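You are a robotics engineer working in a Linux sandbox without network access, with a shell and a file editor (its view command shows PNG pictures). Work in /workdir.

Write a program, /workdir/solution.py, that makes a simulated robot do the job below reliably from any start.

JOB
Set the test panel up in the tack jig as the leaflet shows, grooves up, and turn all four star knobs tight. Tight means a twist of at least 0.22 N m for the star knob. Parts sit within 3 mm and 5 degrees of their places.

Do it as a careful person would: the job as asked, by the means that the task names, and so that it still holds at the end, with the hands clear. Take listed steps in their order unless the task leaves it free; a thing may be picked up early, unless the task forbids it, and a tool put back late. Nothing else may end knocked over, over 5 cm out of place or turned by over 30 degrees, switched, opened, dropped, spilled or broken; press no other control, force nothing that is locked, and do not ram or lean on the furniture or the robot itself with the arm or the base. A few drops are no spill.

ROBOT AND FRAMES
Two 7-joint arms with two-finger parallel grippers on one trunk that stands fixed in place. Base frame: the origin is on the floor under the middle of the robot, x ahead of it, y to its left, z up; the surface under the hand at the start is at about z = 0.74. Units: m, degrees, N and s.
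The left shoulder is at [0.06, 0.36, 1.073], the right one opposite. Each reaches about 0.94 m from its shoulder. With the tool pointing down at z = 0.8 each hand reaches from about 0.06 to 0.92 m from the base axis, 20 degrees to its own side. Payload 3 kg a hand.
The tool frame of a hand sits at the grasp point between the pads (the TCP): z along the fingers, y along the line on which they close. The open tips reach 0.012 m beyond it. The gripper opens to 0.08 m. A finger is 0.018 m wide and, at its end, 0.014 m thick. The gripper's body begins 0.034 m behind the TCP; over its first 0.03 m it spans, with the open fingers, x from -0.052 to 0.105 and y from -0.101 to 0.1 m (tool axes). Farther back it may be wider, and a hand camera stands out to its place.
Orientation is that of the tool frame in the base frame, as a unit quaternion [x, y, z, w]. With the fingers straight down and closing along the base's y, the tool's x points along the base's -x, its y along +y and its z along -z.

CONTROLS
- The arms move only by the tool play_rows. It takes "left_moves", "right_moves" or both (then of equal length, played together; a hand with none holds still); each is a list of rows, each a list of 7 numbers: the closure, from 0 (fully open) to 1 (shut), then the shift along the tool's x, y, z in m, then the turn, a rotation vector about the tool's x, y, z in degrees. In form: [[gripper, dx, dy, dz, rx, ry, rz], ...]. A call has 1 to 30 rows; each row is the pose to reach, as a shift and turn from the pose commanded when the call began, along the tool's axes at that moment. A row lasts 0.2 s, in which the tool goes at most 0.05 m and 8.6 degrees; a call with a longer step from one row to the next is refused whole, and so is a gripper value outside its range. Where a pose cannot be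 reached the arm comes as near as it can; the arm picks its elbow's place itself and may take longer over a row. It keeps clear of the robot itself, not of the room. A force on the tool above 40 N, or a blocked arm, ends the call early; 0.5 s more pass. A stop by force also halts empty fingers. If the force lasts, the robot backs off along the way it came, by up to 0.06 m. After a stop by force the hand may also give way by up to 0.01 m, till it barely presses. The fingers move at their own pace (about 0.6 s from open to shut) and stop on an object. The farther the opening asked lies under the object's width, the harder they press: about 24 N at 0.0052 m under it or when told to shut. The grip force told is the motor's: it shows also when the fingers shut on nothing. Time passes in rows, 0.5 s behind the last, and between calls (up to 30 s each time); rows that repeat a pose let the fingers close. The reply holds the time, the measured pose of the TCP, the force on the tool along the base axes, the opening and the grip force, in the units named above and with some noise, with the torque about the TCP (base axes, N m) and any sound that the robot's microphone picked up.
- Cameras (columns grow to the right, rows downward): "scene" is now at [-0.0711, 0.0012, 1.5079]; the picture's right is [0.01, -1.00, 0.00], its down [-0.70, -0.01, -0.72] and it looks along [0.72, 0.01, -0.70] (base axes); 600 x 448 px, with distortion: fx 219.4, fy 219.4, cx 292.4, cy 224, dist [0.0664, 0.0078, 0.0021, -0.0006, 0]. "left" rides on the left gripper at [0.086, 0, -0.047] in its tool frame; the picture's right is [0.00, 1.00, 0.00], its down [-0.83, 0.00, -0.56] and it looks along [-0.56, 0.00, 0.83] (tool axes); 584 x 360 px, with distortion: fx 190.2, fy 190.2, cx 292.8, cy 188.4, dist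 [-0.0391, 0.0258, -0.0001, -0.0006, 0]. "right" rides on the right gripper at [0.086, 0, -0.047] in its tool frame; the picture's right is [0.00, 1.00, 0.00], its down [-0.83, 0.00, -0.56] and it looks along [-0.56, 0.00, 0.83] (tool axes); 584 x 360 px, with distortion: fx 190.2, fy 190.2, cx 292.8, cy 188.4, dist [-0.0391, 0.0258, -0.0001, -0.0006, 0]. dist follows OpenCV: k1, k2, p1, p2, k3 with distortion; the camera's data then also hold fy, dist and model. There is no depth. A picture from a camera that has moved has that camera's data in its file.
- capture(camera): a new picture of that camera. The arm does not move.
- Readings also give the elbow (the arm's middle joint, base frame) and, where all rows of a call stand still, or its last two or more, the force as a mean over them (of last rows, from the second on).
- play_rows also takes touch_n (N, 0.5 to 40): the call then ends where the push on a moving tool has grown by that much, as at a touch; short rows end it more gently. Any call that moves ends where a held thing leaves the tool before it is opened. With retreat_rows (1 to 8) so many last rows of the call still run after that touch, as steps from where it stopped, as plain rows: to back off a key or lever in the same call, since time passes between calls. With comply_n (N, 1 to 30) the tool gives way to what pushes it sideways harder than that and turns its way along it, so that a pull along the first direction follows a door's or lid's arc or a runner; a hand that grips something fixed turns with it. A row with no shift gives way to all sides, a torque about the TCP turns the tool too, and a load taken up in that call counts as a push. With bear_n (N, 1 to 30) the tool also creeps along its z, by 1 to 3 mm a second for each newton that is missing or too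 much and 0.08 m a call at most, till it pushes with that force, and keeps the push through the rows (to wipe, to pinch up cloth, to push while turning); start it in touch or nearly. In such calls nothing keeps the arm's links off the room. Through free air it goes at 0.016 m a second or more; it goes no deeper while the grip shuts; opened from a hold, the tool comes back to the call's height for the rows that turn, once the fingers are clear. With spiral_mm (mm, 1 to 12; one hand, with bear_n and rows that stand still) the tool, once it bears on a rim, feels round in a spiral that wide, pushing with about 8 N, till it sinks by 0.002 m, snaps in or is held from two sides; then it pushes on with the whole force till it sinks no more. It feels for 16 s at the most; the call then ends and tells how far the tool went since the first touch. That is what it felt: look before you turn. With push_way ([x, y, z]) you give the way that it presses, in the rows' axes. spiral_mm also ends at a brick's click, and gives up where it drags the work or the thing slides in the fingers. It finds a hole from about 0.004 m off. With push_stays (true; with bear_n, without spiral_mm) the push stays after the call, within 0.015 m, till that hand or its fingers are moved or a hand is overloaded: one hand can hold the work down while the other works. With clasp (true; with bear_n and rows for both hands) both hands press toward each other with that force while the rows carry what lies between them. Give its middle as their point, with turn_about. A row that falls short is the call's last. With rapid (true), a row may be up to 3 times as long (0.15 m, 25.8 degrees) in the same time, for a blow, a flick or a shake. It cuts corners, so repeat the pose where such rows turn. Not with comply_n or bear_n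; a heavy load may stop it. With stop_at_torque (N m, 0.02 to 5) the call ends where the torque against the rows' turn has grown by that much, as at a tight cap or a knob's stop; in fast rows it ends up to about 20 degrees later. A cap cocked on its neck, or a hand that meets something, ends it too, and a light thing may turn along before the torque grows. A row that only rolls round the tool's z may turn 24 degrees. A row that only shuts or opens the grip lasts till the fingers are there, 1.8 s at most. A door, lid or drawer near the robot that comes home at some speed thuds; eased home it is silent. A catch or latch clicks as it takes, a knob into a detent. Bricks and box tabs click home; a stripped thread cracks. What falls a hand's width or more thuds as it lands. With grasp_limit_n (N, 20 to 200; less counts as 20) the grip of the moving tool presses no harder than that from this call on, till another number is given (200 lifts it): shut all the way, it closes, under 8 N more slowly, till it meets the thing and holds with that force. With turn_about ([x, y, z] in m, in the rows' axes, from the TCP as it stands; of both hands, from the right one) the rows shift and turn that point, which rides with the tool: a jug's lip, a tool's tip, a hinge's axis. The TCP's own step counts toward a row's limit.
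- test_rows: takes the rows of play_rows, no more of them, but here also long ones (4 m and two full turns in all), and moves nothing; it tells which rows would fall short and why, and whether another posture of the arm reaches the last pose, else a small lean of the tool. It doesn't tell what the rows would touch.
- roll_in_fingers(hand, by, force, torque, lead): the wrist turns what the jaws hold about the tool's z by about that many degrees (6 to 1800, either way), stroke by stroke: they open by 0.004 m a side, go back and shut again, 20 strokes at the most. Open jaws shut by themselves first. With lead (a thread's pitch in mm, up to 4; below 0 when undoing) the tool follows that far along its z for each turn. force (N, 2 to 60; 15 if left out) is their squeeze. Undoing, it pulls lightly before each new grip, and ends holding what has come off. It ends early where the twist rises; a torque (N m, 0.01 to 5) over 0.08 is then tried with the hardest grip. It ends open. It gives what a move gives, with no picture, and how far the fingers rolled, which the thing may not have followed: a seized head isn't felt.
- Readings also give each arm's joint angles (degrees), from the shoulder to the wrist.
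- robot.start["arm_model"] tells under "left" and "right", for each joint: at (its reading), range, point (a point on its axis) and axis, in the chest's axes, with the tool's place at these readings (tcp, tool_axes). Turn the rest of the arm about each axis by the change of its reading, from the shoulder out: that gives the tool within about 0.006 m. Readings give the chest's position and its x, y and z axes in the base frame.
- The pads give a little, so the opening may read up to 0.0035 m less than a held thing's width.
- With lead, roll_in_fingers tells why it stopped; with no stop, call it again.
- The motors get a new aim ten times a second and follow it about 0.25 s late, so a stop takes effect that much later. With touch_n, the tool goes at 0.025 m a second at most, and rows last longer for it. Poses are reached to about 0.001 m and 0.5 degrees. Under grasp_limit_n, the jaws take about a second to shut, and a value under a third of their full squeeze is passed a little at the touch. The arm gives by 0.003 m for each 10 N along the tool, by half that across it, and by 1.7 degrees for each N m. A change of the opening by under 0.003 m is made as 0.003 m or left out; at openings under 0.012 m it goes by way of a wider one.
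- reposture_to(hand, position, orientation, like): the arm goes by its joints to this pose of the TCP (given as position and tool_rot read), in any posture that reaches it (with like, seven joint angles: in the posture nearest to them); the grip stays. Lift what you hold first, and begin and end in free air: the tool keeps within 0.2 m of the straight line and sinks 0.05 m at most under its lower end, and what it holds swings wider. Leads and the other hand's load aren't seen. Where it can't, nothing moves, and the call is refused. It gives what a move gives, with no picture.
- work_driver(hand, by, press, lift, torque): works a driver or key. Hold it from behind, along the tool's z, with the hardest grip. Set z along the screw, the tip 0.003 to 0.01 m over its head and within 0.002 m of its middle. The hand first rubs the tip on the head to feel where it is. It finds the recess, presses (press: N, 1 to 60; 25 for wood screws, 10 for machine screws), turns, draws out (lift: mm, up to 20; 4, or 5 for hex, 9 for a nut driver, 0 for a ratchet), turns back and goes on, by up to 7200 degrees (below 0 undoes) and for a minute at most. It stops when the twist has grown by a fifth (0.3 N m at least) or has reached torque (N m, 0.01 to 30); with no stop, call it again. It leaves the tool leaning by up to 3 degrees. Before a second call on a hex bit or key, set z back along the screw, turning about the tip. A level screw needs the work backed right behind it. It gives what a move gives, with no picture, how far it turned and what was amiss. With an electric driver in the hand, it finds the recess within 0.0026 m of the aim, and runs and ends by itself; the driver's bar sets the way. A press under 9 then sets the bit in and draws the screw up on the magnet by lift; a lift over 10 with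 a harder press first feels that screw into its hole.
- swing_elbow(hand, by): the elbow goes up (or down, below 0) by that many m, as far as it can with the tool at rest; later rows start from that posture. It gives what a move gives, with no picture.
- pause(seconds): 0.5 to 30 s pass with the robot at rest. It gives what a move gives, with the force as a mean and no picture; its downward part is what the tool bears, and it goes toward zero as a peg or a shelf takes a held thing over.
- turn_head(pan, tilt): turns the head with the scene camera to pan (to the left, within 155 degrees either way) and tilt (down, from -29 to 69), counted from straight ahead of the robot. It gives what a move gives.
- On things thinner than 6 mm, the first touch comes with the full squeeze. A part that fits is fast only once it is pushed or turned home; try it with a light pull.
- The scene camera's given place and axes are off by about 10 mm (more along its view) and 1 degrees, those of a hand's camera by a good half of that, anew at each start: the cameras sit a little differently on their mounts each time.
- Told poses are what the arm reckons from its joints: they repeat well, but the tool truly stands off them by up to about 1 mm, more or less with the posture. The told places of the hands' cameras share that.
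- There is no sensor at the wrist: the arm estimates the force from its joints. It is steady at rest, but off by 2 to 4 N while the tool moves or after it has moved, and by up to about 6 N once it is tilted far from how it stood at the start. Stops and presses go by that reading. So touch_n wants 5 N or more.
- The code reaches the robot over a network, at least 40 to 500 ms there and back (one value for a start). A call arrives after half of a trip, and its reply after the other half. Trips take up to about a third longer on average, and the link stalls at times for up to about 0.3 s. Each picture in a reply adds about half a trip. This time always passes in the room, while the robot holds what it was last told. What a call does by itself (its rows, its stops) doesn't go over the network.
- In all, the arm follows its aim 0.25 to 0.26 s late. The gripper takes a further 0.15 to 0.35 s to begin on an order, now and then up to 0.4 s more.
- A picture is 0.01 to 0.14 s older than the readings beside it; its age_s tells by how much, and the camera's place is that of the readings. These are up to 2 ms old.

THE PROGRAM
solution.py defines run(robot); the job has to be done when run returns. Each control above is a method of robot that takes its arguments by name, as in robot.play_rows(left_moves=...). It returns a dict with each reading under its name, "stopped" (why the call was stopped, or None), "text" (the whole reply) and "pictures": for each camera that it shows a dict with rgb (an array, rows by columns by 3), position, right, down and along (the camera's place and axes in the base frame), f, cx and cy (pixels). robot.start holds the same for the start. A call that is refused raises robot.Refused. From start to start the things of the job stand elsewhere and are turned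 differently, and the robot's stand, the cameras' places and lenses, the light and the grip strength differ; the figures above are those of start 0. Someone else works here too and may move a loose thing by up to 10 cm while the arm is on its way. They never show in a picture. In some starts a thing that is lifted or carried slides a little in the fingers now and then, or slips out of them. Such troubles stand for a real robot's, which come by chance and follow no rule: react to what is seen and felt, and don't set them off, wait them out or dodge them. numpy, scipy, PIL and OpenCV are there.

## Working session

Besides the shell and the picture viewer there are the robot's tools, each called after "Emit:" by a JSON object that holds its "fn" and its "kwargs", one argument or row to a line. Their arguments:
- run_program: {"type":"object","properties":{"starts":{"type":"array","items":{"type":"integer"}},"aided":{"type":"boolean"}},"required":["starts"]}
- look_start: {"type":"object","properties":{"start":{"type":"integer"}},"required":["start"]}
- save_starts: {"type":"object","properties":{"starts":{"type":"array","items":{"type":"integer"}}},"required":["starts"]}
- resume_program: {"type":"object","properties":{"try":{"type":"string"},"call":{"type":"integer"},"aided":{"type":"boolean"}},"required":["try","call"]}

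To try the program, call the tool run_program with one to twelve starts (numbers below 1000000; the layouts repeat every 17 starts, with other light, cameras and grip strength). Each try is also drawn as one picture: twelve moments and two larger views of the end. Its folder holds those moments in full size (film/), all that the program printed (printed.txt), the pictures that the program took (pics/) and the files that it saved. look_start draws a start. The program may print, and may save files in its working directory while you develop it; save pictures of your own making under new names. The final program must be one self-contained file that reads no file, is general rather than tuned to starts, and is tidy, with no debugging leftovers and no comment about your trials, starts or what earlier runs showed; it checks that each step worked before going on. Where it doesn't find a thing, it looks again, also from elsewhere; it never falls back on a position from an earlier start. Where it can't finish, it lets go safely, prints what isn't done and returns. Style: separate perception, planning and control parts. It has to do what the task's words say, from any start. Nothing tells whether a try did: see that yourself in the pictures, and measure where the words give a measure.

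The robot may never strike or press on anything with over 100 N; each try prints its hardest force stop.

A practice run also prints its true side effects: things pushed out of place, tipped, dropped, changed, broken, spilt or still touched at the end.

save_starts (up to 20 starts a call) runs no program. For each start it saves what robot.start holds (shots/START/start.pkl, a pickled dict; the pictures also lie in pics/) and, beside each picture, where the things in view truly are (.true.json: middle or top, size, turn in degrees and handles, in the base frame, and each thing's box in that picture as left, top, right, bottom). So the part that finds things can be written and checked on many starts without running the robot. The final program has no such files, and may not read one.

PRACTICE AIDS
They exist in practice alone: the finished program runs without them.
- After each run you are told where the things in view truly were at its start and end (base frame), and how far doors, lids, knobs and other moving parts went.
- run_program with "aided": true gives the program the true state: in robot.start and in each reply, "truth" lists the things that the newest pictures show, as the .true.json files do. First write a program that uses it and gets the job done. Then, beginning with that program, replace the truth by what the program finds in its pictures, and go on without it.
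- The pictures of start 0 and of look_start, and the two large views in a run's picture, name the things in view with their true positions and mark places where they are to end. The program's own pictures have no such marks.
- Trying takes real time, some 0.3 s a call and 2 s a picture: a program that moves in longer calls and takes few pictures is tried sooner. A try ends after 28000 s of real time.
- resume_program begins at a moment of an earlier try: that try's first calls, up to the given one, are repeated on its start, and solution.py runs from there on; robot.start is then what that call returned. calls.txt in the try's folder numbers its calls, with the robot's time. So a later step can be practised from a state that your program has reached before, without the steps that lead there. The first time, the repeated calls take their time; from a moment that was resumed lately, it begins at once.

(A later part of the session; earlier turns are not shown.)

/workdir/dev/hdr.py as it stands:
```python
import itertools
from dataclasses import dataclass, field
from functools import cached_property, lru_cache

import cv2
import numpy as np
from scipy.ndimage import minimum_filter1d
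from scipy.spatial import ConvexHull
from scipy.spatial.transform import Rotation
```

```bash
cd /workdir/dev; cat src/45_search.py; cat x_dev.py x_exp.py; cat nv.sh tv.sh rl.py
```

```text
# ======================================================================
# Perception: a part that may lie any way
# ======================================================================

DIRECTIONS = 8


def edge_maps(view):
    """For each of some directions across an edge: per pixel, from 0 to 1, whether such an edge runs through it."""
    image = 20 * np.sqrt(view.smooth + 20)
    gx, gy = (cv2.Sobel(image, cv2.CV_32F, *order) / 8 for order in ((1, 0), (0, 1)))
    strengths, crests = [], []
    for angle in np.arange(DIRECTIONS) * np.pi / DIRECTIONS:
        cos, sin = float(np.cos(angle)), float(np.sin(angle))
        x, y = np.meshgrid(np.arange(-3, 4), np.arange(-3, 4))
        along = np.exp(-((x * cos + y * sin) / 0.6) ** 2 - ((y * cos - x * sin) / 2.2) ** 2)
        change = cv2.filter2D(gx * cos + gy * sin, -1, along / along.sum())
        grey = change.mean(2)
        strength = np.sqrt(grey ** 2 + 4 * ((change - grey[..., None]) ** 2).mean(2))
        beside = [cv2.warpAffine(strength, np.array([[1, 0, k * cos], [0, 1, k * sin]]), grey.shape[::-1]) for k in (1, -1, 3, -3)]
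        crests.append(np.where(strength >= np.maximum(*beside[:2]), strength - np.minimum(*beside[2:]), 0))
        strengths.append(strength)
    strengths = np.array(strengths)
    return (ramp(np.array(crests), 1.2, 6.0) * ramp(strengths / (strengths.max(0) + 1e-6), 0.7, 0.9)).astype(np.float32)


def widened(image, width):
    """Each value also counts nearby, fading out at about twice this many pixels."""
    result = grown = image
    for step in range(1, int(2 * width) + 1):
        grown = cv2.dilate(grown, cv2.getStructuringElement(cv2.MORPH_CROSS if step % 2 else cv2.MORPH_RECT, (3, 3)))
        result = np.maximum(result, grown * np.float32(np.exp(-0.5 * (step / width) ** 2)))
    return result


class Evidence:
    """What one picture shows of a kind of part, beyond the known things."""

    def __init__(self, view, kind, known, table_z):
        self.view, self.kind, self.eye = view, kind, view.pose
        h, w = view.rgb.shape[:2]
        pixels = np.stack(np.meshgrid(np.arange(0, w, 2), np.arange(0, h, 2)), -1) + 0.5
        ways = unit(view.lens.rays(pixels)) @ self.eye.R.T
        ranges = [(table_z - self.eye.p[2]) / np.minimum(ways[:, 2], -1e-3)]
        ranges += [thing.kind.model.ranges(thing.pose, self.eye.p, ways) for thing in known]
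        alike = np.array([False] + [TINTS[thing.kind.colour] == TINTS[kind.colour] for thing in known])[np.argmin(ranges, axis=0)]
        alike = cv2.resize(cv2.dilate(alike.reshape(pixels.shape[:2]).astype(np.float32), np.ones((3, 3))), (w, h))
        depth = cv2.resize(np.min(ranges, axis=0).reshape(pixels.shape[:2]).astype(np.float32), (w, h))
        self.depth = np.where(view.clear > 0.5, depth + 0.004, 0)
        self.fill = np.array([np.minimum(view.colours[kind.colour] - 0.5, 0.5 - 0.5 * alike), 2 * view.colours["brass"] - 0.7])
        self.explained = np.zeros((DIRECTIONS, h, w), np.float32)
        for thing in known:
            model = thing.kind.model
            _, spot, _ = self.trace(model.points[model.sharp][None], model.tangents[model.sharp][None], thing.pose.R[None], thing.pose.p[None])
            for shift in (-1, 0, 1):
                self.explained[(spot[0] + shift) % DIRECTIONS, spot[1], spot[2]] = 1
        self.explained = np.array([cv2.dilate(layer, cv2.getStructuringElement(cv2.MORPH_ELLIPSE, (7, 7))) for layer in self.explained])
        self.edges = edge_maps(view) * (1 - self.explained) * view.clear
        self.merits = {}

    def merit(self, width):
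        """Per direction and pixel: what an edge of the part earns there, if it may be this many pixels off."""
        if width not in self.merits:
            near = np.array([widened(layer, width) for layer in self.edges])
            chance = np.array([cv2.GaussianBlur(layer, (0, 0), 4 + 2 * width) for layer in near])
            self.merits[width] = near - 0.7 * chance - 0.2 * (1 - self.explained)
        return self.merits[width]

    def sees(self, points):
        """Which points, given in the camera's axes, are in plain sight, and their rows and columns."""
        u, v = np.moveaxis(np.rint(self.view.lens.project(points)).astype(np.int32), -1, 0)
        h, w = self.depth.shape
        u, v = np.clip(u, 0, w - 1), np.clip(v, 0, h - 1)
        seen = (points[..., 2] > 0.03) & ((points * points).sum(-1) < self.depth[v, u] ** 2)
        return seen, v[seen], u[seen]

    def trace(self, points, tangents, R, p):
        """For edge points at many poses: whose each visible one is, its direction and pixel, and its pixels per metre."""
        turns = (self.eye.R.T @ R).transpose(0, 2, 1)
        points, tangents = points @ turns + ((p - self.eye.p) @ self.eye.R)[:, None], tangents @ turns
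        seen, rows, columns = self.sees(points)
        points, tangents = points[seen], tangents[seen]
        along = (tangents[:, :2] - points[:, :2] * (tangents[:, 2:] / points[:, 2:])) / points[:, 2:]
        direction = np.rint(np.arctan2(along[:, 0], -along[:, 1]) * DIRECTIONS / np.pi).astype(int) % DIRECTIONS
        return np.nonzero(seen)[0], (direction, rows, columns), np.minimum(np.hypot(*along.T), 7) * self.view.lens.f[0]

    def support(self, R, p, width, count):
        """For many poses: the pixels of edge that speak for the part there, less those against, and the most there could be."""
        model = self.kind.model
        samples, lengths = model.aspects
        aspect = (np.einsum("nij,ni->nj", R, self.eye.p - p - R @ self.kind.middle) @ BEARINGS.T).argmax(1)
        index = samples[aspect, :count]
        owner, spot, size = self.trace(model.points[index], model.tangents[index], R, p)
        size *= lengths[aspect][owner] / count
        merit, most = np.bincount(owner, self.merit(width)[spot] * size, len(p)), np.bincount(owner, size, len(p))
        pick = np.linspace(0, len(model.skin[0]) - 1, count).astype(int)
        points, normals = (values[pick] for values in model.skin)
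        on_top = R[:, 2] @ normals.T > (0.5 if self.kind.colour == "metal" else -0.5)
        owner, index = np.nonzero(on_top & model.skin_aspects[aspect][:, pick])
        seen, rows, columns = self.sees((np.einsum("nij,nj->ni", R[owner], points[index]) + p[owner] - self.eye.p) @ self.eye.R)
        on_hub = (points[index[seen], 2] < 0.0119) & (self.kind is KNOB)
        fill = np.bincount(owner[seen], self.fill[on_hub.astype(int), rows, columns], len(p)) / (np.bincount(owner[seen], minlength=len(p)) + 1)
        return merit + 0.3 * fill * most, most

    def novelty(self, points):
        """How much that isn't explained shows about each point, and whether it is in sight."""
        edges = cv2.GaussianBlur(self.edges.max(0), (0, 0), 8)
        image = ramp(edges, 0.0, 0.12) + cv2.GaussianBlur(2 * np.maximum(self.fill[0], 0), (0, 0), 3)
        seen, rows, columns = self.sees((points - self.eye.p) @ self.eye.R)
        values = np.zeros(len(points))
        values[seen] = image[rows, columns]
        return values, seen


TINTS = {"metal": "grey", "dark": "grey", "black": "grey", "blue": "blue", "copper": "copper", "yellow": "yellow"}


class Terrain:
    """The height of the table and the known things on it."""

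    CELL = 0.002

    def __init__(self, things, table_z):
        self.heights = np.full((750, 1000), table_z, np.float32)
        for thing in things:
            points = thing.pose(thing.kind.model.cloud)
            np.maximum.at(self.heights, self.cell(points), points[:, 2])
        self.heights = cv2.erode(cv2.dilate(self.heights, np.ones((3, 3))), np.ones((4, 4)))

    def cell(self, points):
        return (np.clip(points[..., 0] / self.CELL, 0, 749).astype(int), np.clip((points[..., 1] + 1) / self.CELL, 0, 999).astype(int))

    def settle(self, kind, R, middles):
        """The positions at which the part touches down when it is let down in these orientations at these places."""
        cloud = kind.model.cloud
        cloud = np.vstack([cloud[:: len(cloud) // 150 + 1], kind.model.corners[:: len(kind.model.corners) // 50 + 1]])
        p = middles - R @ kind.middle
        points = cloud @ R.transpose(0, 2, 1) + p[:, None]
        return p + UP * (self.heights[self.cell(points)] - points[..., 2]).max(1)[:, None]


def total_support(evidences, R, p, width, count):
    merit = np.zeros(len(p))
    for start in range(0, len(p), 4000):
        part = slice(start, start + 4000)
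        merit[part] = sum(evidence.support(R[part], p[part], width, count)[0] for evidence in evidences)
    return merit


def best_apart(kind, R, p, merit, count, size):
    """The indices of the best poses, with just one of those that nearly fill the same space."""
    axes = R[:, :, 1 if kind.is_long else 2] * kind.model.radius
    keys = np.floor(np.column_stack([p + R @ kind.middle, axes]) / size).astype(int)
    order = np.argsort(-merit)[:count * 30]
    return order[np.sort(np.unique(keys[order], axis=0, return_index=True)[1])][:count]


def rough_poses(kind, evidences, terrain, area):
    """Scatter the part over the places where the pictures show something new, and breed the poses that fit best."""
    rng = np.random.default_rng(0)
    spots = np.column_stack([area, terrain.heights[terrain.cell(area)]])
    interest = np.zeros(len(spots))
    for height in (0.012, 0.025, 0.04) if kind.is_long else (0.012, 0.025):
        values, seen = np.sum([evidence.novelty(spots + UP * height) for evidence in evidences], axis=0)
        interest = np.maximum(interest, values / (seen + 0.7))
    chances = interest ** 5 + 1e-9
    count = 40000
    middles = spots[rng.choice(len(spots), count, p=chances / chances.sum())] + rng.normal(0, 0.003, (count, 3))
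    rests = np.array([rest.R for rest in kind.rests])[rng.integers(len(kind.rests), size=count)]
    tilts = rng.normal(0, (0.15 if kind.is_long else 0.35, 0.35, 0), (count, 3)) * (rng.random((count, 1)) < 0.4)
    R = (Rotation.from_rotvec(UP * rng.uniform(0, 2 * np.pi, (count, 1))) * Rotation.from_rotvec(tilts)).as_matrix() @ rests
    p = np.vstack([terrain.settle(kind, R[i:i + 4000], middles[i:i + 4000]) for i in range(0, count, 4000)])
    merit = total_support(evidences, R, p, 4, 32)
    for width, points, keep, size in ((4, 48, 300, 0.006), (4, 48, 200, 0.004), (2.5, 64, 120, 0.003), (2.5, 64, 80, 0.002),
                                      (1.5, 96, 50, 0.0015), (1.5, 96, 30, 0.001), (1.5, 160, 20, 0.0007)):
        best = np.repeat(best_apart(kind, R, p, merit, keep, 3 * size + 0.006), 6000 // keep // (points // 48))
        R, p = jiggled(kind, R[best], p[best], size * np.append(False, best[1:] == best[:-1]), terrain, rng)
        merit = total_support(evidences, R, p, width, points)
    return [Pose(p[i], R[i]) for i in best_apart(kind, R, p, merit, 4, 0.015)]


def jiggled(kind, R, p, sizes, terrain, rng):
    """The poses shifted and turned at random, so that the part's ends move by about these sizes, and set down again."""
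    extent = np.ptp(kind.model.corners, axis=0) / 2
    sizes = sizes[:, None] * (rng.random((len(p), 6)) < 0.5) * rng.normal(size=(len(p), 6))
    middles = p + R @ kind.middle + np.einsum("nij,nj->ni", R, sizes[:, :3] * (1, 3 if kind.is_long else 1, 1))
    R = R @ Rotation.from_rotvec(sizes[:, 3:] / np.sqrt(extent @ extent - extent ** 2)).as_matrix()
    return R, terrain.settle(kind, R, middles)


def fit_freely(kind, pose, views, others, reaches=(4, 3, 2, 2)):
    """Shift and turn a part in every way till its edges meet those in the pictures."""
    x, middle = np.zeros(6), Pose(kind.middle)

    def moved(v):
        return pose @ middle @ Pose.twist(v) @ middle.inv()

    for reach in reaches:
        sets = [EdgeSet(view, kind.model, moved(x), others).search(reach) for view in views]
        x, _ = robust_fit(lambda v: np.concatenate([e.misfit(moved(v)) for e in sets]),
                          np.concatenate([e.weight for e in sets]), x, [0.004] * 3 + [0.1] * 3, max(reach / 4, 0.5), 2)
    return moved(x)


def squared_up(kind, pose, terrain):
    """The pose put right if the part nearly lies flat on something, in one of its rests."""
    centre, corners = pose(kind.middle), pose(kind.model.corners)
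    levels = np.unique(terrain.heights[terrain.cell(pose(kind.model.cloud))])
    options = [(0.0045, pose)]
    for rest, symmetry in itertools.product(kind.rests, kind.symmetries):
        up = pose.R @ (rest @ symmetry).R[2]
        if up[2] > 0.97:
            level = pose.turned(np.cross(up, UP), np.degrees(np.arccos(min(up[2], 1))), centre)
            gaps = levels - level(kind.model.corners)[:, 2].min()
            level = level.raised(gaps[np.abs(gaps).argmin()])
            options.append((np.linalg.norm(level(kind.model.corners) - corners, axis=1).max(), level))
    return min(options, key=lambda option: option[0])[1]


def find_lying(kind, views, known, table_z, area, hints=()):
    """The likeliest pose of a part over these spots, however it lies; the hints are poses that it may well be at."""
    evidences = [Evidence(view, kind, known, table_z) for view in views]
    terrain, middle = Terrain(known, table_z), Pose(kind.middle)
    others = [thing.body for thing in known]
    poses = rough_poses(kind, evidences, terrain, area)
    for axis, angle in (((0, 1, 0), 90), ((0, 1, 0), 180), ((0, 1, 0), 270), ((1, 0, 0), 180), (UP, 90), (UP, 180)):
        poses.append(poses[0] @ middle @ Pose(R=turn(axis, angle)) @ middle.inv())
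    poses = [fit_freely(kind, pose, views, others) for pose in (*poses, *hints)]
    R, p = np.array([pose.R for pose in poses]), np.array([pose.p for pose in poses])
    merit, most = np.sum([evidence.support(R, p, 1.0, 160) for evidence in evidences], axis=0)
    best = merit.argmax()
    return Thing(kind, squared_up(kind, poses[best], terrain), merit[best] / (most[best] + 100))


def find_held(kind, held, view, known, table_z):
    """The pose in the tool's frame of a part that may have slid down between the pads, and swung if it is long.

    Changes that are smaller than one picture can tell are left out."""
    down = unit((-UP @ view.tool.R) * (1, 0, 1))
    ways = np.array([down, (0, 1, 0), np.cross(down, (0, 1, 0))])
    along, swings = (np.arange(-3, 4), (-12, -9, -6, -4, 0, 4, 6, 9, 12)) if kind.is_long else ((0,), (0,))
    moves = np.array(list(itertools.product(np.arange(-2, 14, 0.5), (-0.8, -0.4, 0, 0.4, 0.8), along, swings)))
    turns = Rotation.from_rotvec(moves[:, 3:] * (0, 1, 0), degrees=True).as_matrix()
    R, p = turns @ held.R, turns @ held.p + MM * moves[:, :3] @ ways
    merit, most = Evidence(view, kind, known, table_z).support(view.tool.R @ R, view.tool(p), 1.5, 96)
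    merit = merit / (most.mean() + 1)
    best = (merit - 0.005 * np.minimum(np.abs(moves[:, :3]).sum(1), 8) - 0.1 * (moves[:, 3] != 0)).argmax()
    note('  slide', moves[best], round(merit[best], 2))
    seen = Pose(p[best], R[best])
    if kind.is_long:
        seen = fit_held(kind, seen, view, [thing.body for thing in known])
    slide = (seen(kind.middle) - held(kind.middle)) @ down
    return (seen if kind.is_long else held.shifted(down * slide)).shifted(-down * slide * (slide < 0.002))
# ---- development harness
import pickle,time,traceback,os
KINDS={k.name:k for k in (BACKING,TAB,MIDDLE,SILL,PIN,CLAMP,KNOB,RACK,JIG)}
LOG=[]; VIEWS=[]; LINES=[]; CALLS=[0]; TRUTH=[None]
def plain(x):
    if isinstance(x,Pose): return ('Pose',x.p.copy(),x.R.copy())
    if isinstance(x,Kind): return ('Kind',x.name)
    if isinstance(x,Model): return ('Model',[k.name for k in KINDS.values() if k.model is x][0])
    if isinstance(x,Thing): return ('Thing',x.kind.name,plain(x.pose),x.score)
    if isinstance(x,View): return ('View',x.number)
    if isinstance(x,(list,tuple)): return [plain(y) for y in x]
    if isinstance(x,dict): return {(k.name if hasattr(k,'name') else k):plain(v) for k,v in x.items()}
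    if isinstance(x,(int,float,str,np.ndarray,np.generic,type(None))): return x
    return None
def rich(x):
    if isinstance(x,tuple):
        if x[0]=='Pose': return Pose(x[1],x[2])
        if x[0]=='Kind': return KINDS[x[1]]
        if x[0]=='Thing': return Thing(KINDS[x[1]],rich(x[2]),x[3])
    if isinstance(x,list): return [rich(y) for y in x]
    if isinstance(x,dict): return {k:rich(v) for k,v in x.items()}
    return x
def note(*a):
    LINES.append(f'[{CALLS[0]}] '+' '.join(str(x) for x in a)); open('notes.txt','a').write(LINES[-1]+'\n')
def M(v): return np.round(np.asarray(v)*1000,1).tolist()
def D(pose): return f"{M(pose.p)} {np.round(Rotation.from_matrix(pose.R).as_rotvec(degrees=True),1).tolist()}"
_init=View.__init__
def _view_init(self,picture,camera=None,opening=0.08):
    _init(self,picture,camera,opening); self.number=len(VIEWS); VIEWS.append((dict(picture),camera,opening,CALLS[0]))
View.__init__=_view_init
DEPTH=[0]
def traced(f):
    def g(*a,**k):
        args=plain(a); DEPTH[0]+=1
        try: r=f(*a,**k)
        finally: DEPTH[0]-=1
        if not DEPTH[0]: LOG.append((f.__name__,CALLS[0],args,plain(k),plain(r),TRUTH[0]))
        return r
    return g
for _n in ('fit_upright','fit_held','fit_jig','find_parts','calibrate','fit_seated','check_held','find_tipped'):
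    if _n in globals(): globals()[_n]=traced(globals()[_n])
class Spy:
    def __init__(s,r): s.r=r; s.start=r.start; s.Refused=r.Refused
    def __getattr__(s,n):
        def call(**k):
            CALLS[0]+=1; rep=getattr(s.r,n)(**k)
            if rep.get('truth'): TRUTH[0]=rep['truth']
            if n!='capture':
                sd='left' if 'left_moves' in k or k.get('hand')=='left' else 'right'
                o={a:b for a,b in k.items() if 'moves' not in a}
                snd=[l for l in rep.get('text','').split('\n') if 'ound' in l or 'heard' in l]
                open('trace.txt','a').write(f"[{CALLS[0]}] t={rep['time_s']} {n} {sd} n={len(k.get(sd+'_moves',[]))} {o} p={M(rep[sd+'_position'])} F={rep[sd+'_force']} T={rep[sd+'_torque']} open={rep[sd+'_opening']} grip={rep[sd+'_grip_force']} j4={rep[sd+'_joint angles'][3]} j7={rep[sd+'_joint angles'][6]} stop={rep.get('stopped')} {snd}\n")
            s.last=rep
            return rep
        return call
def truth_near(kind,pose):
    best=None
    for t in TRUTH[0] or []:
        if t['name']==kind.name:
            d=np.array(t['centre'])-pose(kind.middle)
            if best is None or np.linalg.norm(d)<np.linalg.norm(best[0]): best=(d,t)
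    return f"true {M(best[0])} yaw {wrap(best[1]['yaw']+90-pose.yaw,min(kind.period,180)):.1f} tilt {best[1]['tilt']}" if best else ''
def snapshot(F,name):
    slots=getattr(F,'slots',[])
    pickle.dump(plain(dict(cams={s:(a.camera.told,a.camera.error,a.camera.table_tone) for s,a in F.arms.items()},jig_for=F.jig_for,jig=F.bench.jig.pose,loose=F.bench.loose,
        fitted=[(s.kind.name,s.name,t) for s,t in F.bench.fitted.items()],busy=list(F.busy),outline=F.bench.outline))|dict(start={k:F.robot.start[k] for k in('chest position','arm_model')}),open(f'{name}.pkl','wb'))
def restore(robot,path,steps):
    d=pickle.load(open(path,'rb'))
    robot.start={**d.pop('start'),**robot.start}
    d=rich(d); F=Fitter(robot)
    for s,a in F.arms.items():
        a.camera=HandCamera(d['cams'][s][0]); a.camera.error,a.camera.table_tone=d['cams'][s][1:]
    F.jig_for=d['jig_for']; F.busy=set(d['busy']); F.bench=Bench({s:a.reach for s,a in F.arms.items()},d['jig'],d['outline']); F.bench.loose=d['loose']
    for k,n,t in d['fitted']: F.bench.fitted[[s for st in steps for s in st if s.kind.name==k and s.name==n][0]]=t
    return F
def dump():
    cams={id(c):(plain(c.told),c.error,c.table_tone) for p,c,o,n in VIEWS if c}
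    pickle.dump((LOG,[(p,cams.get(id(c)),o,n) for p,c,o,n in VIEWS]),open('log.pkl','wb'))
def harness(body):
    def run(robot):
        try: body(Spy(robot))
        except Exception: note(traceback.format_exc()); print(traceback.format_exc().strip().split("\n")[-1])
        dump()
    return run
# dataset of deliberate drops
def drop_one(F,slot,rng,where):
    B=F.bench; things=[t for t in B.loose if t.kind is slot.kind]
    plans=B.transfers(things,B.slot_options(slot))
    if not plans: return
    plan=plans[0]; arm=F.arms[plan.side]; held=F.take(plan); thing=plan.thing
    goal=(plan.leave.part@held.inv()).raised(slot.entry+0.01)
    body=np.vstack([gripper_model(round(arm.opening,2)).cloud[::3],held(thing.kind.model.cloud[::2])])
    way=B.obstacles(thing).route(arm.reach,arm.aim,goal,body,B.detours)
    rows=[];a=arm.aim
    for g in way+[goal]: rows+=arm.reach.between(a,g); a=g
    note('route',slot.kind.name,slot.name,[np.round(M(B.jig.pose.inv()((w@held).p))).tolist() for w in way],len(rows))
    k=int(len(rows)*where); rows=rows[:k+3]
    k0=max(len(rows)-8,0)
    if k0: arm.play(rows[:k0],free=False)
    back=arm.aim.inv(); rr=[]
    for i,p in enumerate(rows[k0:]):
        st=back@p; rr.append([1.0 if i<len(rows)-k0-4 else 0.2,*st.p.tolist(),*Rotation.from_matrix(st.R).as_rotvec(degrees=True).tolist()])
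    arm.read(F.robot.play_rows(**{arm.side+'_moves':rr})); arm.aim=arm.pose
    arm.set_opening(0.08); B.loose.remove(thing)
    last=arm.pose@held; spot=last(thing.kind.middle)
    views=[]; az=np.degrees(np.arctan2(*(spot-arm.reach.shoulder)[1::-1])); s=arm.reach.sign
    for yaw,lean,back in ((0,10,0.0),(-s*180,-20,0.02),(-s*90,0,0.0),(s*70,0,0.0)):
        p=hand_pose((spot[0],spot[1],B.table_z+0.135),az+yaw,lean); out=unit((spot-arm.reach.shoulder)*(1,1,0))
        while arm.reach.spare(p)<0.02: p=p.shifted(-out*0.01)
        if arm.reach.allows(p): views.append(F.picture_from(arm,p))
    tr=[t for t in TRUTH[0] if t['name']==thing.kind.name and not any(np.linalg.norm(o.centre-t['centre'])<0.008 for o in B.things())]
    LOG.append(('drop',CALLS[0],plain([thing.kind,last,views,B.things(),B.table_z]),{},None,tr))
    note('drop',slot.kind.name,M(last.p),[(t['centre'],t['yaw'],t['tilt'],t['foot_top_z']) for t in tr])
    if tr:
        t=min(tr,key=lambda t:np.linalg.norm(t['centre']-spot)); R=turn(UP,t['yaw']+90)@turn((0,1,0) if thing.kind.is_long else (1,0,0),t['tilt'])
        B.loose.append(Thing(DUMMY[thing.kind],Pose(t['centre']-R@thing.kind.middle,R)))
DUMMY={k:Kind(k.name,k.model,k.colour,k.period) for k in KINDS.values()}
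def main(robot):
    steps=leaflet(); F=Fitter(robot); F.get_bearings(); B=F.bench
    seed=int(abs(robot.start['left_position'][0])*1e4); rng=np.random.default_rng(seed)
    level=[0,0,2,4,4,4][seed%6]; note('level',level)
    try:
        for step in steps[:level]:
            for slot in step: F.fill(slot,[])
    except Exception as e: note('fill failed',e)
    todo=[s for st in steps[level:] for s in st]
    order=[s for s in todo if not s.kind.is_long][::-1]; rng.shuffle(order)
    longs=[s for s in todo if s.kind.is_long]; rng.shuffle(longs)
    for slot in order[:8]+longs[:3]:
        try: drop_one(F,slot,rng,rng.uniform(0.3,1.0))
        except Setback as e: note('setback',e)
    for a in F.arms.values(): F.park(a)
run=harness(main)
#!/bin/bash
# nv.sh RUN from to : notes, compact
f=$(ls -d /workdir/runs/$1*|head -1)
awk -v a=${2:-0} -v b=${3:-99999} '{n=substr($1,2)+0; if($1~/^\[/&&n>=a&&n<=b)print}' $f/notes.txt | sed 's/, /,/g; s/\.0\b//g; s/-0\b\([],]\)/0\1/g; s/  */ /g; s/ tilt 0//; s/ open.*//' | cut -c1-${4:-150}
#!/bin/bash
f=$(ls -d /workdir/runs/$1*|head -1)
awk -v a=${2:-0} -v b=${3:-99999} '{n=substr($1,2)+0; if(n>=a&&n<=b)print}' $f/trace.txt | sed "s/, /,/g; s/play_rows //; s/'push_way': [^]]*\]//; s/ T=[^]]*\]//; s/ j4=.* stop=/ /; s/None \[\]//; s/stopped in row//; s/the force on the tool changed.*/touch/; s/{} //; s/ hand)/)/" | cut -c1-${4:-190}
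from lib import *
KINDS={k.name:k for k in (BACKING,TAB,MIDDLE,SILL,PIN,CLAMP,KNOB,RACK,JIG)}
class Run:
    def __init__(s,name):
        s.dir=glob.glob(f'/workdir/runs/{name}*')[0]; s.log,s.raw=pickle.load(open(s.dir+'/log.pkl','rb')); s.cams={}; s.v={}
    def view(s,i):
        if i not in s.v:
            p,c,o,n=s.raw[i]; cam=None
            if c:
                key=tuple(c[1])
                if key not in s.cams: s.cams[key]=HandCamera(Pose(c[0][1],c[0][2])); s.cams[key].error=c[1]; s.cams[key].table_tone=c[2]
                cam=s.cams[key]
            s.v[i]=View(p,cam,o); s.v[i].call=n
        return s.v[i]
    def at(s,call): return s.view([i for i,r in enumerate(s.raw) if r[3]<=call][-1])
    def rich(s,x):
        if isinstance(x,tuple):
            if x[0]=='Pose': return Pose(x[1],x[2])
            if x[0]=='Kind': return KINDS[x[1]]
            if x[0]=='Model': return KINDS[x[1]].model
            if x[0]=='Thing': return Thing(KINDS[x[1]],s.rich(x[2]),x[3])
            if x[0]=='View': return s.view(x[1])
        if isinstance(x,list): return [s.rich(y) for y in x]
        if isinstance(x,dict): return {k:s.rich(v) for k,v in x.items()}
        return x
    def calls(s,name): return [(n,s.rich(a),s.rich(k),s.rich(r),t) for f,n,a,k,r,t in s.log if f==name]
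def M(v): return np.round(np.asarray(v)*1000,1).tolist()
def D(pose): return f"{M(pose.p)} {np.round(Rotation.from_matrix(pose.R).as_rotvec(degrees=True),1).tolist()}"
def around(view,pts,m=25):
    u=view.project(pts); h,w=view.rgb.shape[:2]
    return (*np.clip(u.min(0)-m,0,(w,h)),*np.clip(u.max(0)+m,0,(w,h)))
```

View /workdir/start0/pics/000_scene.png

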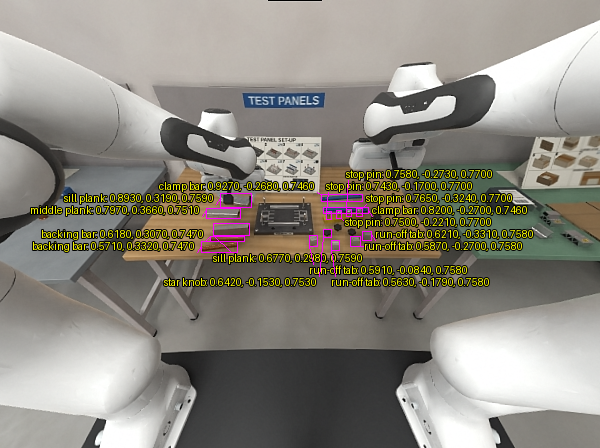

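```bash
cd /workdir/dev; ls /workdir/runs; cat lib.py; ls; ./nv.sh 014_start3 0 200 130 | head -60
```

```text
002_start0
003_start0
004_start0
005_start0
006_start1
006_start13
006_start2
006_start6
006_start7
006_start9
007_start0
008_start0
009_start0
010_start0
011_start0
012_start0
013_start0
014_start1
014_start2
014_start3
014_start4
014_start5
014_start6
014_start7
014_start8
015_start0
015_start13
015_start14
015_start2
015_start3
015_start4
015_start5
015_start7
import glob,pickle,json,os
_here=os.path.dirname(os.path.abspath(__file__))
exec(open(_here+'/hdr.py').read())
for _f in sorted(glob.glob(_here+'/src/*.py')): exec(compile(open(_f).read(),_f,'exec'))
def note(*a): pass
TOLD=Pose((0.0857,0,-0.0471),np.array([[0,-0.8264,-0.5631],[1,0,0],[0,-0.5631,0.8264]]))
_u,_s,_v=np.linalg.svd(TOLD.R);TOLD.R=_u@_v
def draw(view,sets=(),scale=3,crop=None,gain=1.3,flip=True,pts=()):
    im=cv2.resize(np.clip(view.rgb*gain,0,255).astype(np.uint8),None,fx=scale,fy=scale,interpolation=cv2.INTER_CUBIC)
    f=lambda p:tuple(np.round((p+0.5)*scale-0.5).astype(int))
    for e in sets:
        for k,p in enumerate(e.pixels):
            ok=hasattr(e,'offset') and e.weight[k]>0.1 and abs(e.offset[k])<1
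            cv2.circle(im,f(p),1,(0,255,0) if ok else (255,0,0),-1)
    for p in pts: cv2.circle(im,f(p),1,(0,255,255),-1)
    if crop is not None:
        x0,y0,x1,y1=[int(c*scale) for c in crop]; im=im[max(y0,0):y1,max(x0,0):x1]
    return np.ascontiguousarray(im[::-1,::-1] if flip else im)
def save(ims,cols=2,name='m'):
    h=max(i.shape[0] for i in ims);w=max(i.shape[1] for i in ims)
    ims=[cv2.copyMakeBorder(i,0,h-i.shape[0],0,w-i.shape[1],0) for i in ims]
    while len(ims)%cols: ims.append(0*ims[0])
    cv2.imwrite(f'/workdir/v/{name}.png',np.vstack([np.hstack(ims[i:i+cols]) for i in range(0,len(ims),cols)])[:,:,::-1])
def overlay(view,things,scale=2,flip=True,crop=None,label=True):
    im=cv2.resize(view.rgb,None,fx=scale,fy=scale,interpolation=cv2.INTER_CUBIC)
    txt=[]
    for t in things:
        e=EdgeSet(view,t.kind.model,t.pose)
        for p in e.pixels: cv2.circle(im,tuple(np.round((p+.5)*scale-.5).astype(int)),0 if scale<3 else 1,(0,255,0),-1)
        if len(e.pixels) and label: txt.append((e.pixels.mean(0)*scale,f'{t.kind.name[:4]}{t.score:.2f}'))
    if flip: im=np.ascontiguousarray(im[::-1,::-1])
    for p,s in txt:
        if flip: p=np.array(im.shape[1::-1])-p
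        cv2.putText(im,s,tuple(p.astype(int)),0,0.45,(255,255,0),1)
    if crop is not None: im=im[int(crop[1]*scale):int(crop[3]*scale),int(crop[0]*scale):int(crop[2]*scale)]
    return im
base.py
build.py
cal.pkl
cal0.py
fitjig.py
geo.py
hdr.py
jig0.pkl
ld.py
lib.py
mont.py
nv.sh
old
rl.py
src
t_cal.py
t_col.py
t_d0.py
t_d1.py
t_d2.py
t_dbg.py
t_find.py
t_h0.py
t_h1.py
t_h2.py
t_h3.py
t_ins.py
t_m.py
t_mask.py
t_plan.py
t_roll.py
tv.sh
x_collect.py
x_dev.py
x_exp.py
[34] jig {'left': '[755.2,49.2,759.4] [0,0,-0.2]','right': '[754.8,50.4,759.1] [0,0,0.2]'} 20
[34] snapshot 0
[34] backing bar far left 0.4 [0,0.7,15.9] lean 10
[37] sight 0.78 [-0.5,0.6,0] [0,0,0] true [-0.5,0.8,0.3] yaw 0.6
[42] lifted [-0.2,-0.1,0.1] [0,-0.3,0.1] 0.73/168 true [-1.5,0.9,0.1] yaw -0.4
[45] vision [0,0.1,-0.2] [0,-0.5,0.1] 0.92/168 jig [-0.2,0,0.6] [0,0,0.1] true [0.3,0.9,1] yaw 0.5
[47] lower 0 0 [0.2,0.3,-0.5] [-1.5 0. 2.4]
[50] end 0.9 true [0,0,-0.5] yaw 0
[50] drag backing bar [626.1,323.3,739.2] [[0,0,0],[-24,0.2,0]] lean 0
[52] sight 0.85 [0.8,-0.1,0] [0,0,-0.1] true [-0.9,0.8,0.3] yaw 0.5
[56] backing bar near left 0.1 [0,0.7,15.9] lean 10
[58] sight 0.84 [3.1,-0.6,0] [0,0,-0.1] true [-0.7,0.3,0.3] yaw 0.6
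[63] lifted [0.1,0,0.2] [0,-0.3,0] 0.68/168 true [-1,1.1,1] yaw -0.1
[65] vision [0.2,0,-0.2] [0,0.5,-0.1] 0.76/168 jig [0.3,-0.1,0.5] [0,0,0] true [-0.8,0.4,0.3] yaw 0.3
[67] lower 0 0 [-0.4,-0.2,-0.3] [-1.5 -0.1 3.2]
[70] end 0.94 true [0,0,-0.5] yaw 0
[70] snapshot 1
[70] run-off tab far left left 0.2 [0.6,0,35.4] lean 10
[72] sight 0.93 [-1.1,1,0] [0,0,0] true [-0.3,0.4,0.3] yaw 0.2
[77] lifted [-2.4,0,-0.2] [0.1,0.6,0] 0.95/99 true [-1,1.3,0.6] yaw 0.2
[79] vision [-2.3,0.1,-0.3] [0,1,0] 0.82/74 jig [0.1,-0.2,0.2] [0,0,0.1] true [-1.3,1.3,1.1] yaw 0.2
[81] lower 0 0 [0.3,-0.3,-0.5] [-1. 1.2 4.5]
[84] end 0.84 true [0,-1,-0.5] yaw 0
[84] run-off tab near left left 0.4 [1.2,0,36.4] lean 20
[86] sight 0.87 [-1,0.4,0] [0,0,0.2] true [-0.1,0.2,0.3] yaw 0.1
[91] lifted [-2.5,0,0] [-0.1,1,0] 0.82/89 true [-1.3,1.5,1.2] yaw 0.1
[94] vision [-1.2,0.1,-0.3] [-0.1,-0.4,0] 0.84/83 jig [-0.2,0.1,0.4] [0,0,0.1] true [0.5,0,0.4] yaw -0.7
[96] lower 0 0 [-0.4,0.1,-0.6] [-1.5 -0.9 4.4]
[99] end 0.67 true [0,0,-0.5] yaw -1
[99] run-off tab far right right 0.1 [0.6,0,35.4] lean 10
[102] sight 0.82 [-0.3,0.1,0] [0,0,0.4] true [-0.3,-0.6,0.3] yaw -0.1
[107] lifted [-0.8,0.3,0.2] [-0.1,1.3,0.1] 0.82/107 true [0.2,0.4,0.3] yaw -0.1
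[110] vision [-1,0.3,0.2] [-0.2,0.3,0] 0.92/79 jig [0.1,-0.8,0.2] [0,0,0] true [-0.2,-0.6,0.9] yaw 0.8 tilt 1
[112] lower 0 0 [-0.1,0.2,-0.2] [-0.8 -2.4 2.5]
[115] end 0.94 true [0,0,-0.5] yaw 1
[115] run-off tab near right right 0.1 [0.6,0,35.4] lean 10
[118] sight 0.93 [0.4,-0.3,0] [0,0,0.3] true [-0.4,-0.4,0.3] yaw -0.5
[123] lifted [-0.9,0.3,0.1] [-0.2,1.1,0.1] 0.86/107 true [-0.8,0,0.6] yaw -0.4
[125] vision [-0.4,0.4,-0.2] [-0.1,1.5,0.1] 0.77/95 jig [0,0.3,0.4] [0,0,0] true [-0.4,-0.2,1.2] yaw -0.4 tilt 1
[127] lower 0 0 [0,-0.2,-0.4] [ 2. -1.6 0.6]
[130] end 0.74 true [0,1,-0.5] yaw 0
[130] snapshot 2
[130] middle plank left 0.1 [0,0.8,15.9] lean 10
[133] sight 0.7 [0.1,0,0] [0,0,-0.1] true [-0.7,0.7,0.8] yaw 0.3
[138] lifted [0,0,-1.1] [0,0.2,0] 0.85/266 true [-1.4,0.5,0.9] yaw 0.3
[140] vision [0,0,-1.1] [0.1,0.2,0] 0.86/266 jig [0.3,-0.1,0.5] [0,0,0] true [-1.2,0.5,1] yaw 0.4
[142] lower 0 0 [0.4,-0.1,0.5] [-0.6 0. 2.1]
[145] end 0.71 true [1,0,0] yaw 0
[145] snapshot 3
[145] sill plank near left 0 [14,0.6,37.4] lean 10
[147] sight 0.8 [-0.1,0.1,0] [0,0,-0.1] true [-0.6,0.3,0.8] yaw 0.6
[152] lifted [0.4,-0.1,-0.8] [0,-0.2,0.2] 0.81/150 true [-0.8,0.4,0.8] yaw 0.3
[154] vision [0.4,-0.1,-0.8] [0,-0.2,0.2] 0.85/150 jig [0.1,-0.3,0.1] [0,0,0.1] true [-0.4,0.4,1.2] yaw 0.2
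[156] lower 0 0 [-0.6,-0.5,0.8] [-0.9 -1.3 3.8]
[158] slide [0.4,-0.3,0.6] [-1.4 -0.1 3.8]
[161] end 0.93 true [0.5,0,0] yaw 0
[161] drag sill plank [909.3,364.6,739.2] [[0,0,0],[-91,-30.7,0]] lean 30
[163] sight 0.74 [-0.2,1.2,0] [0,0,0] true [-0.7,0.3,0.8] yaw 0.3
[167] sill plank far left 1.6 [14,1.4,38.5] lean 22
[170] sight 0 [0.3,-0.6,0] [0,0,-1.2] true [133.5,73.4,0.8] yaw 7.6
```

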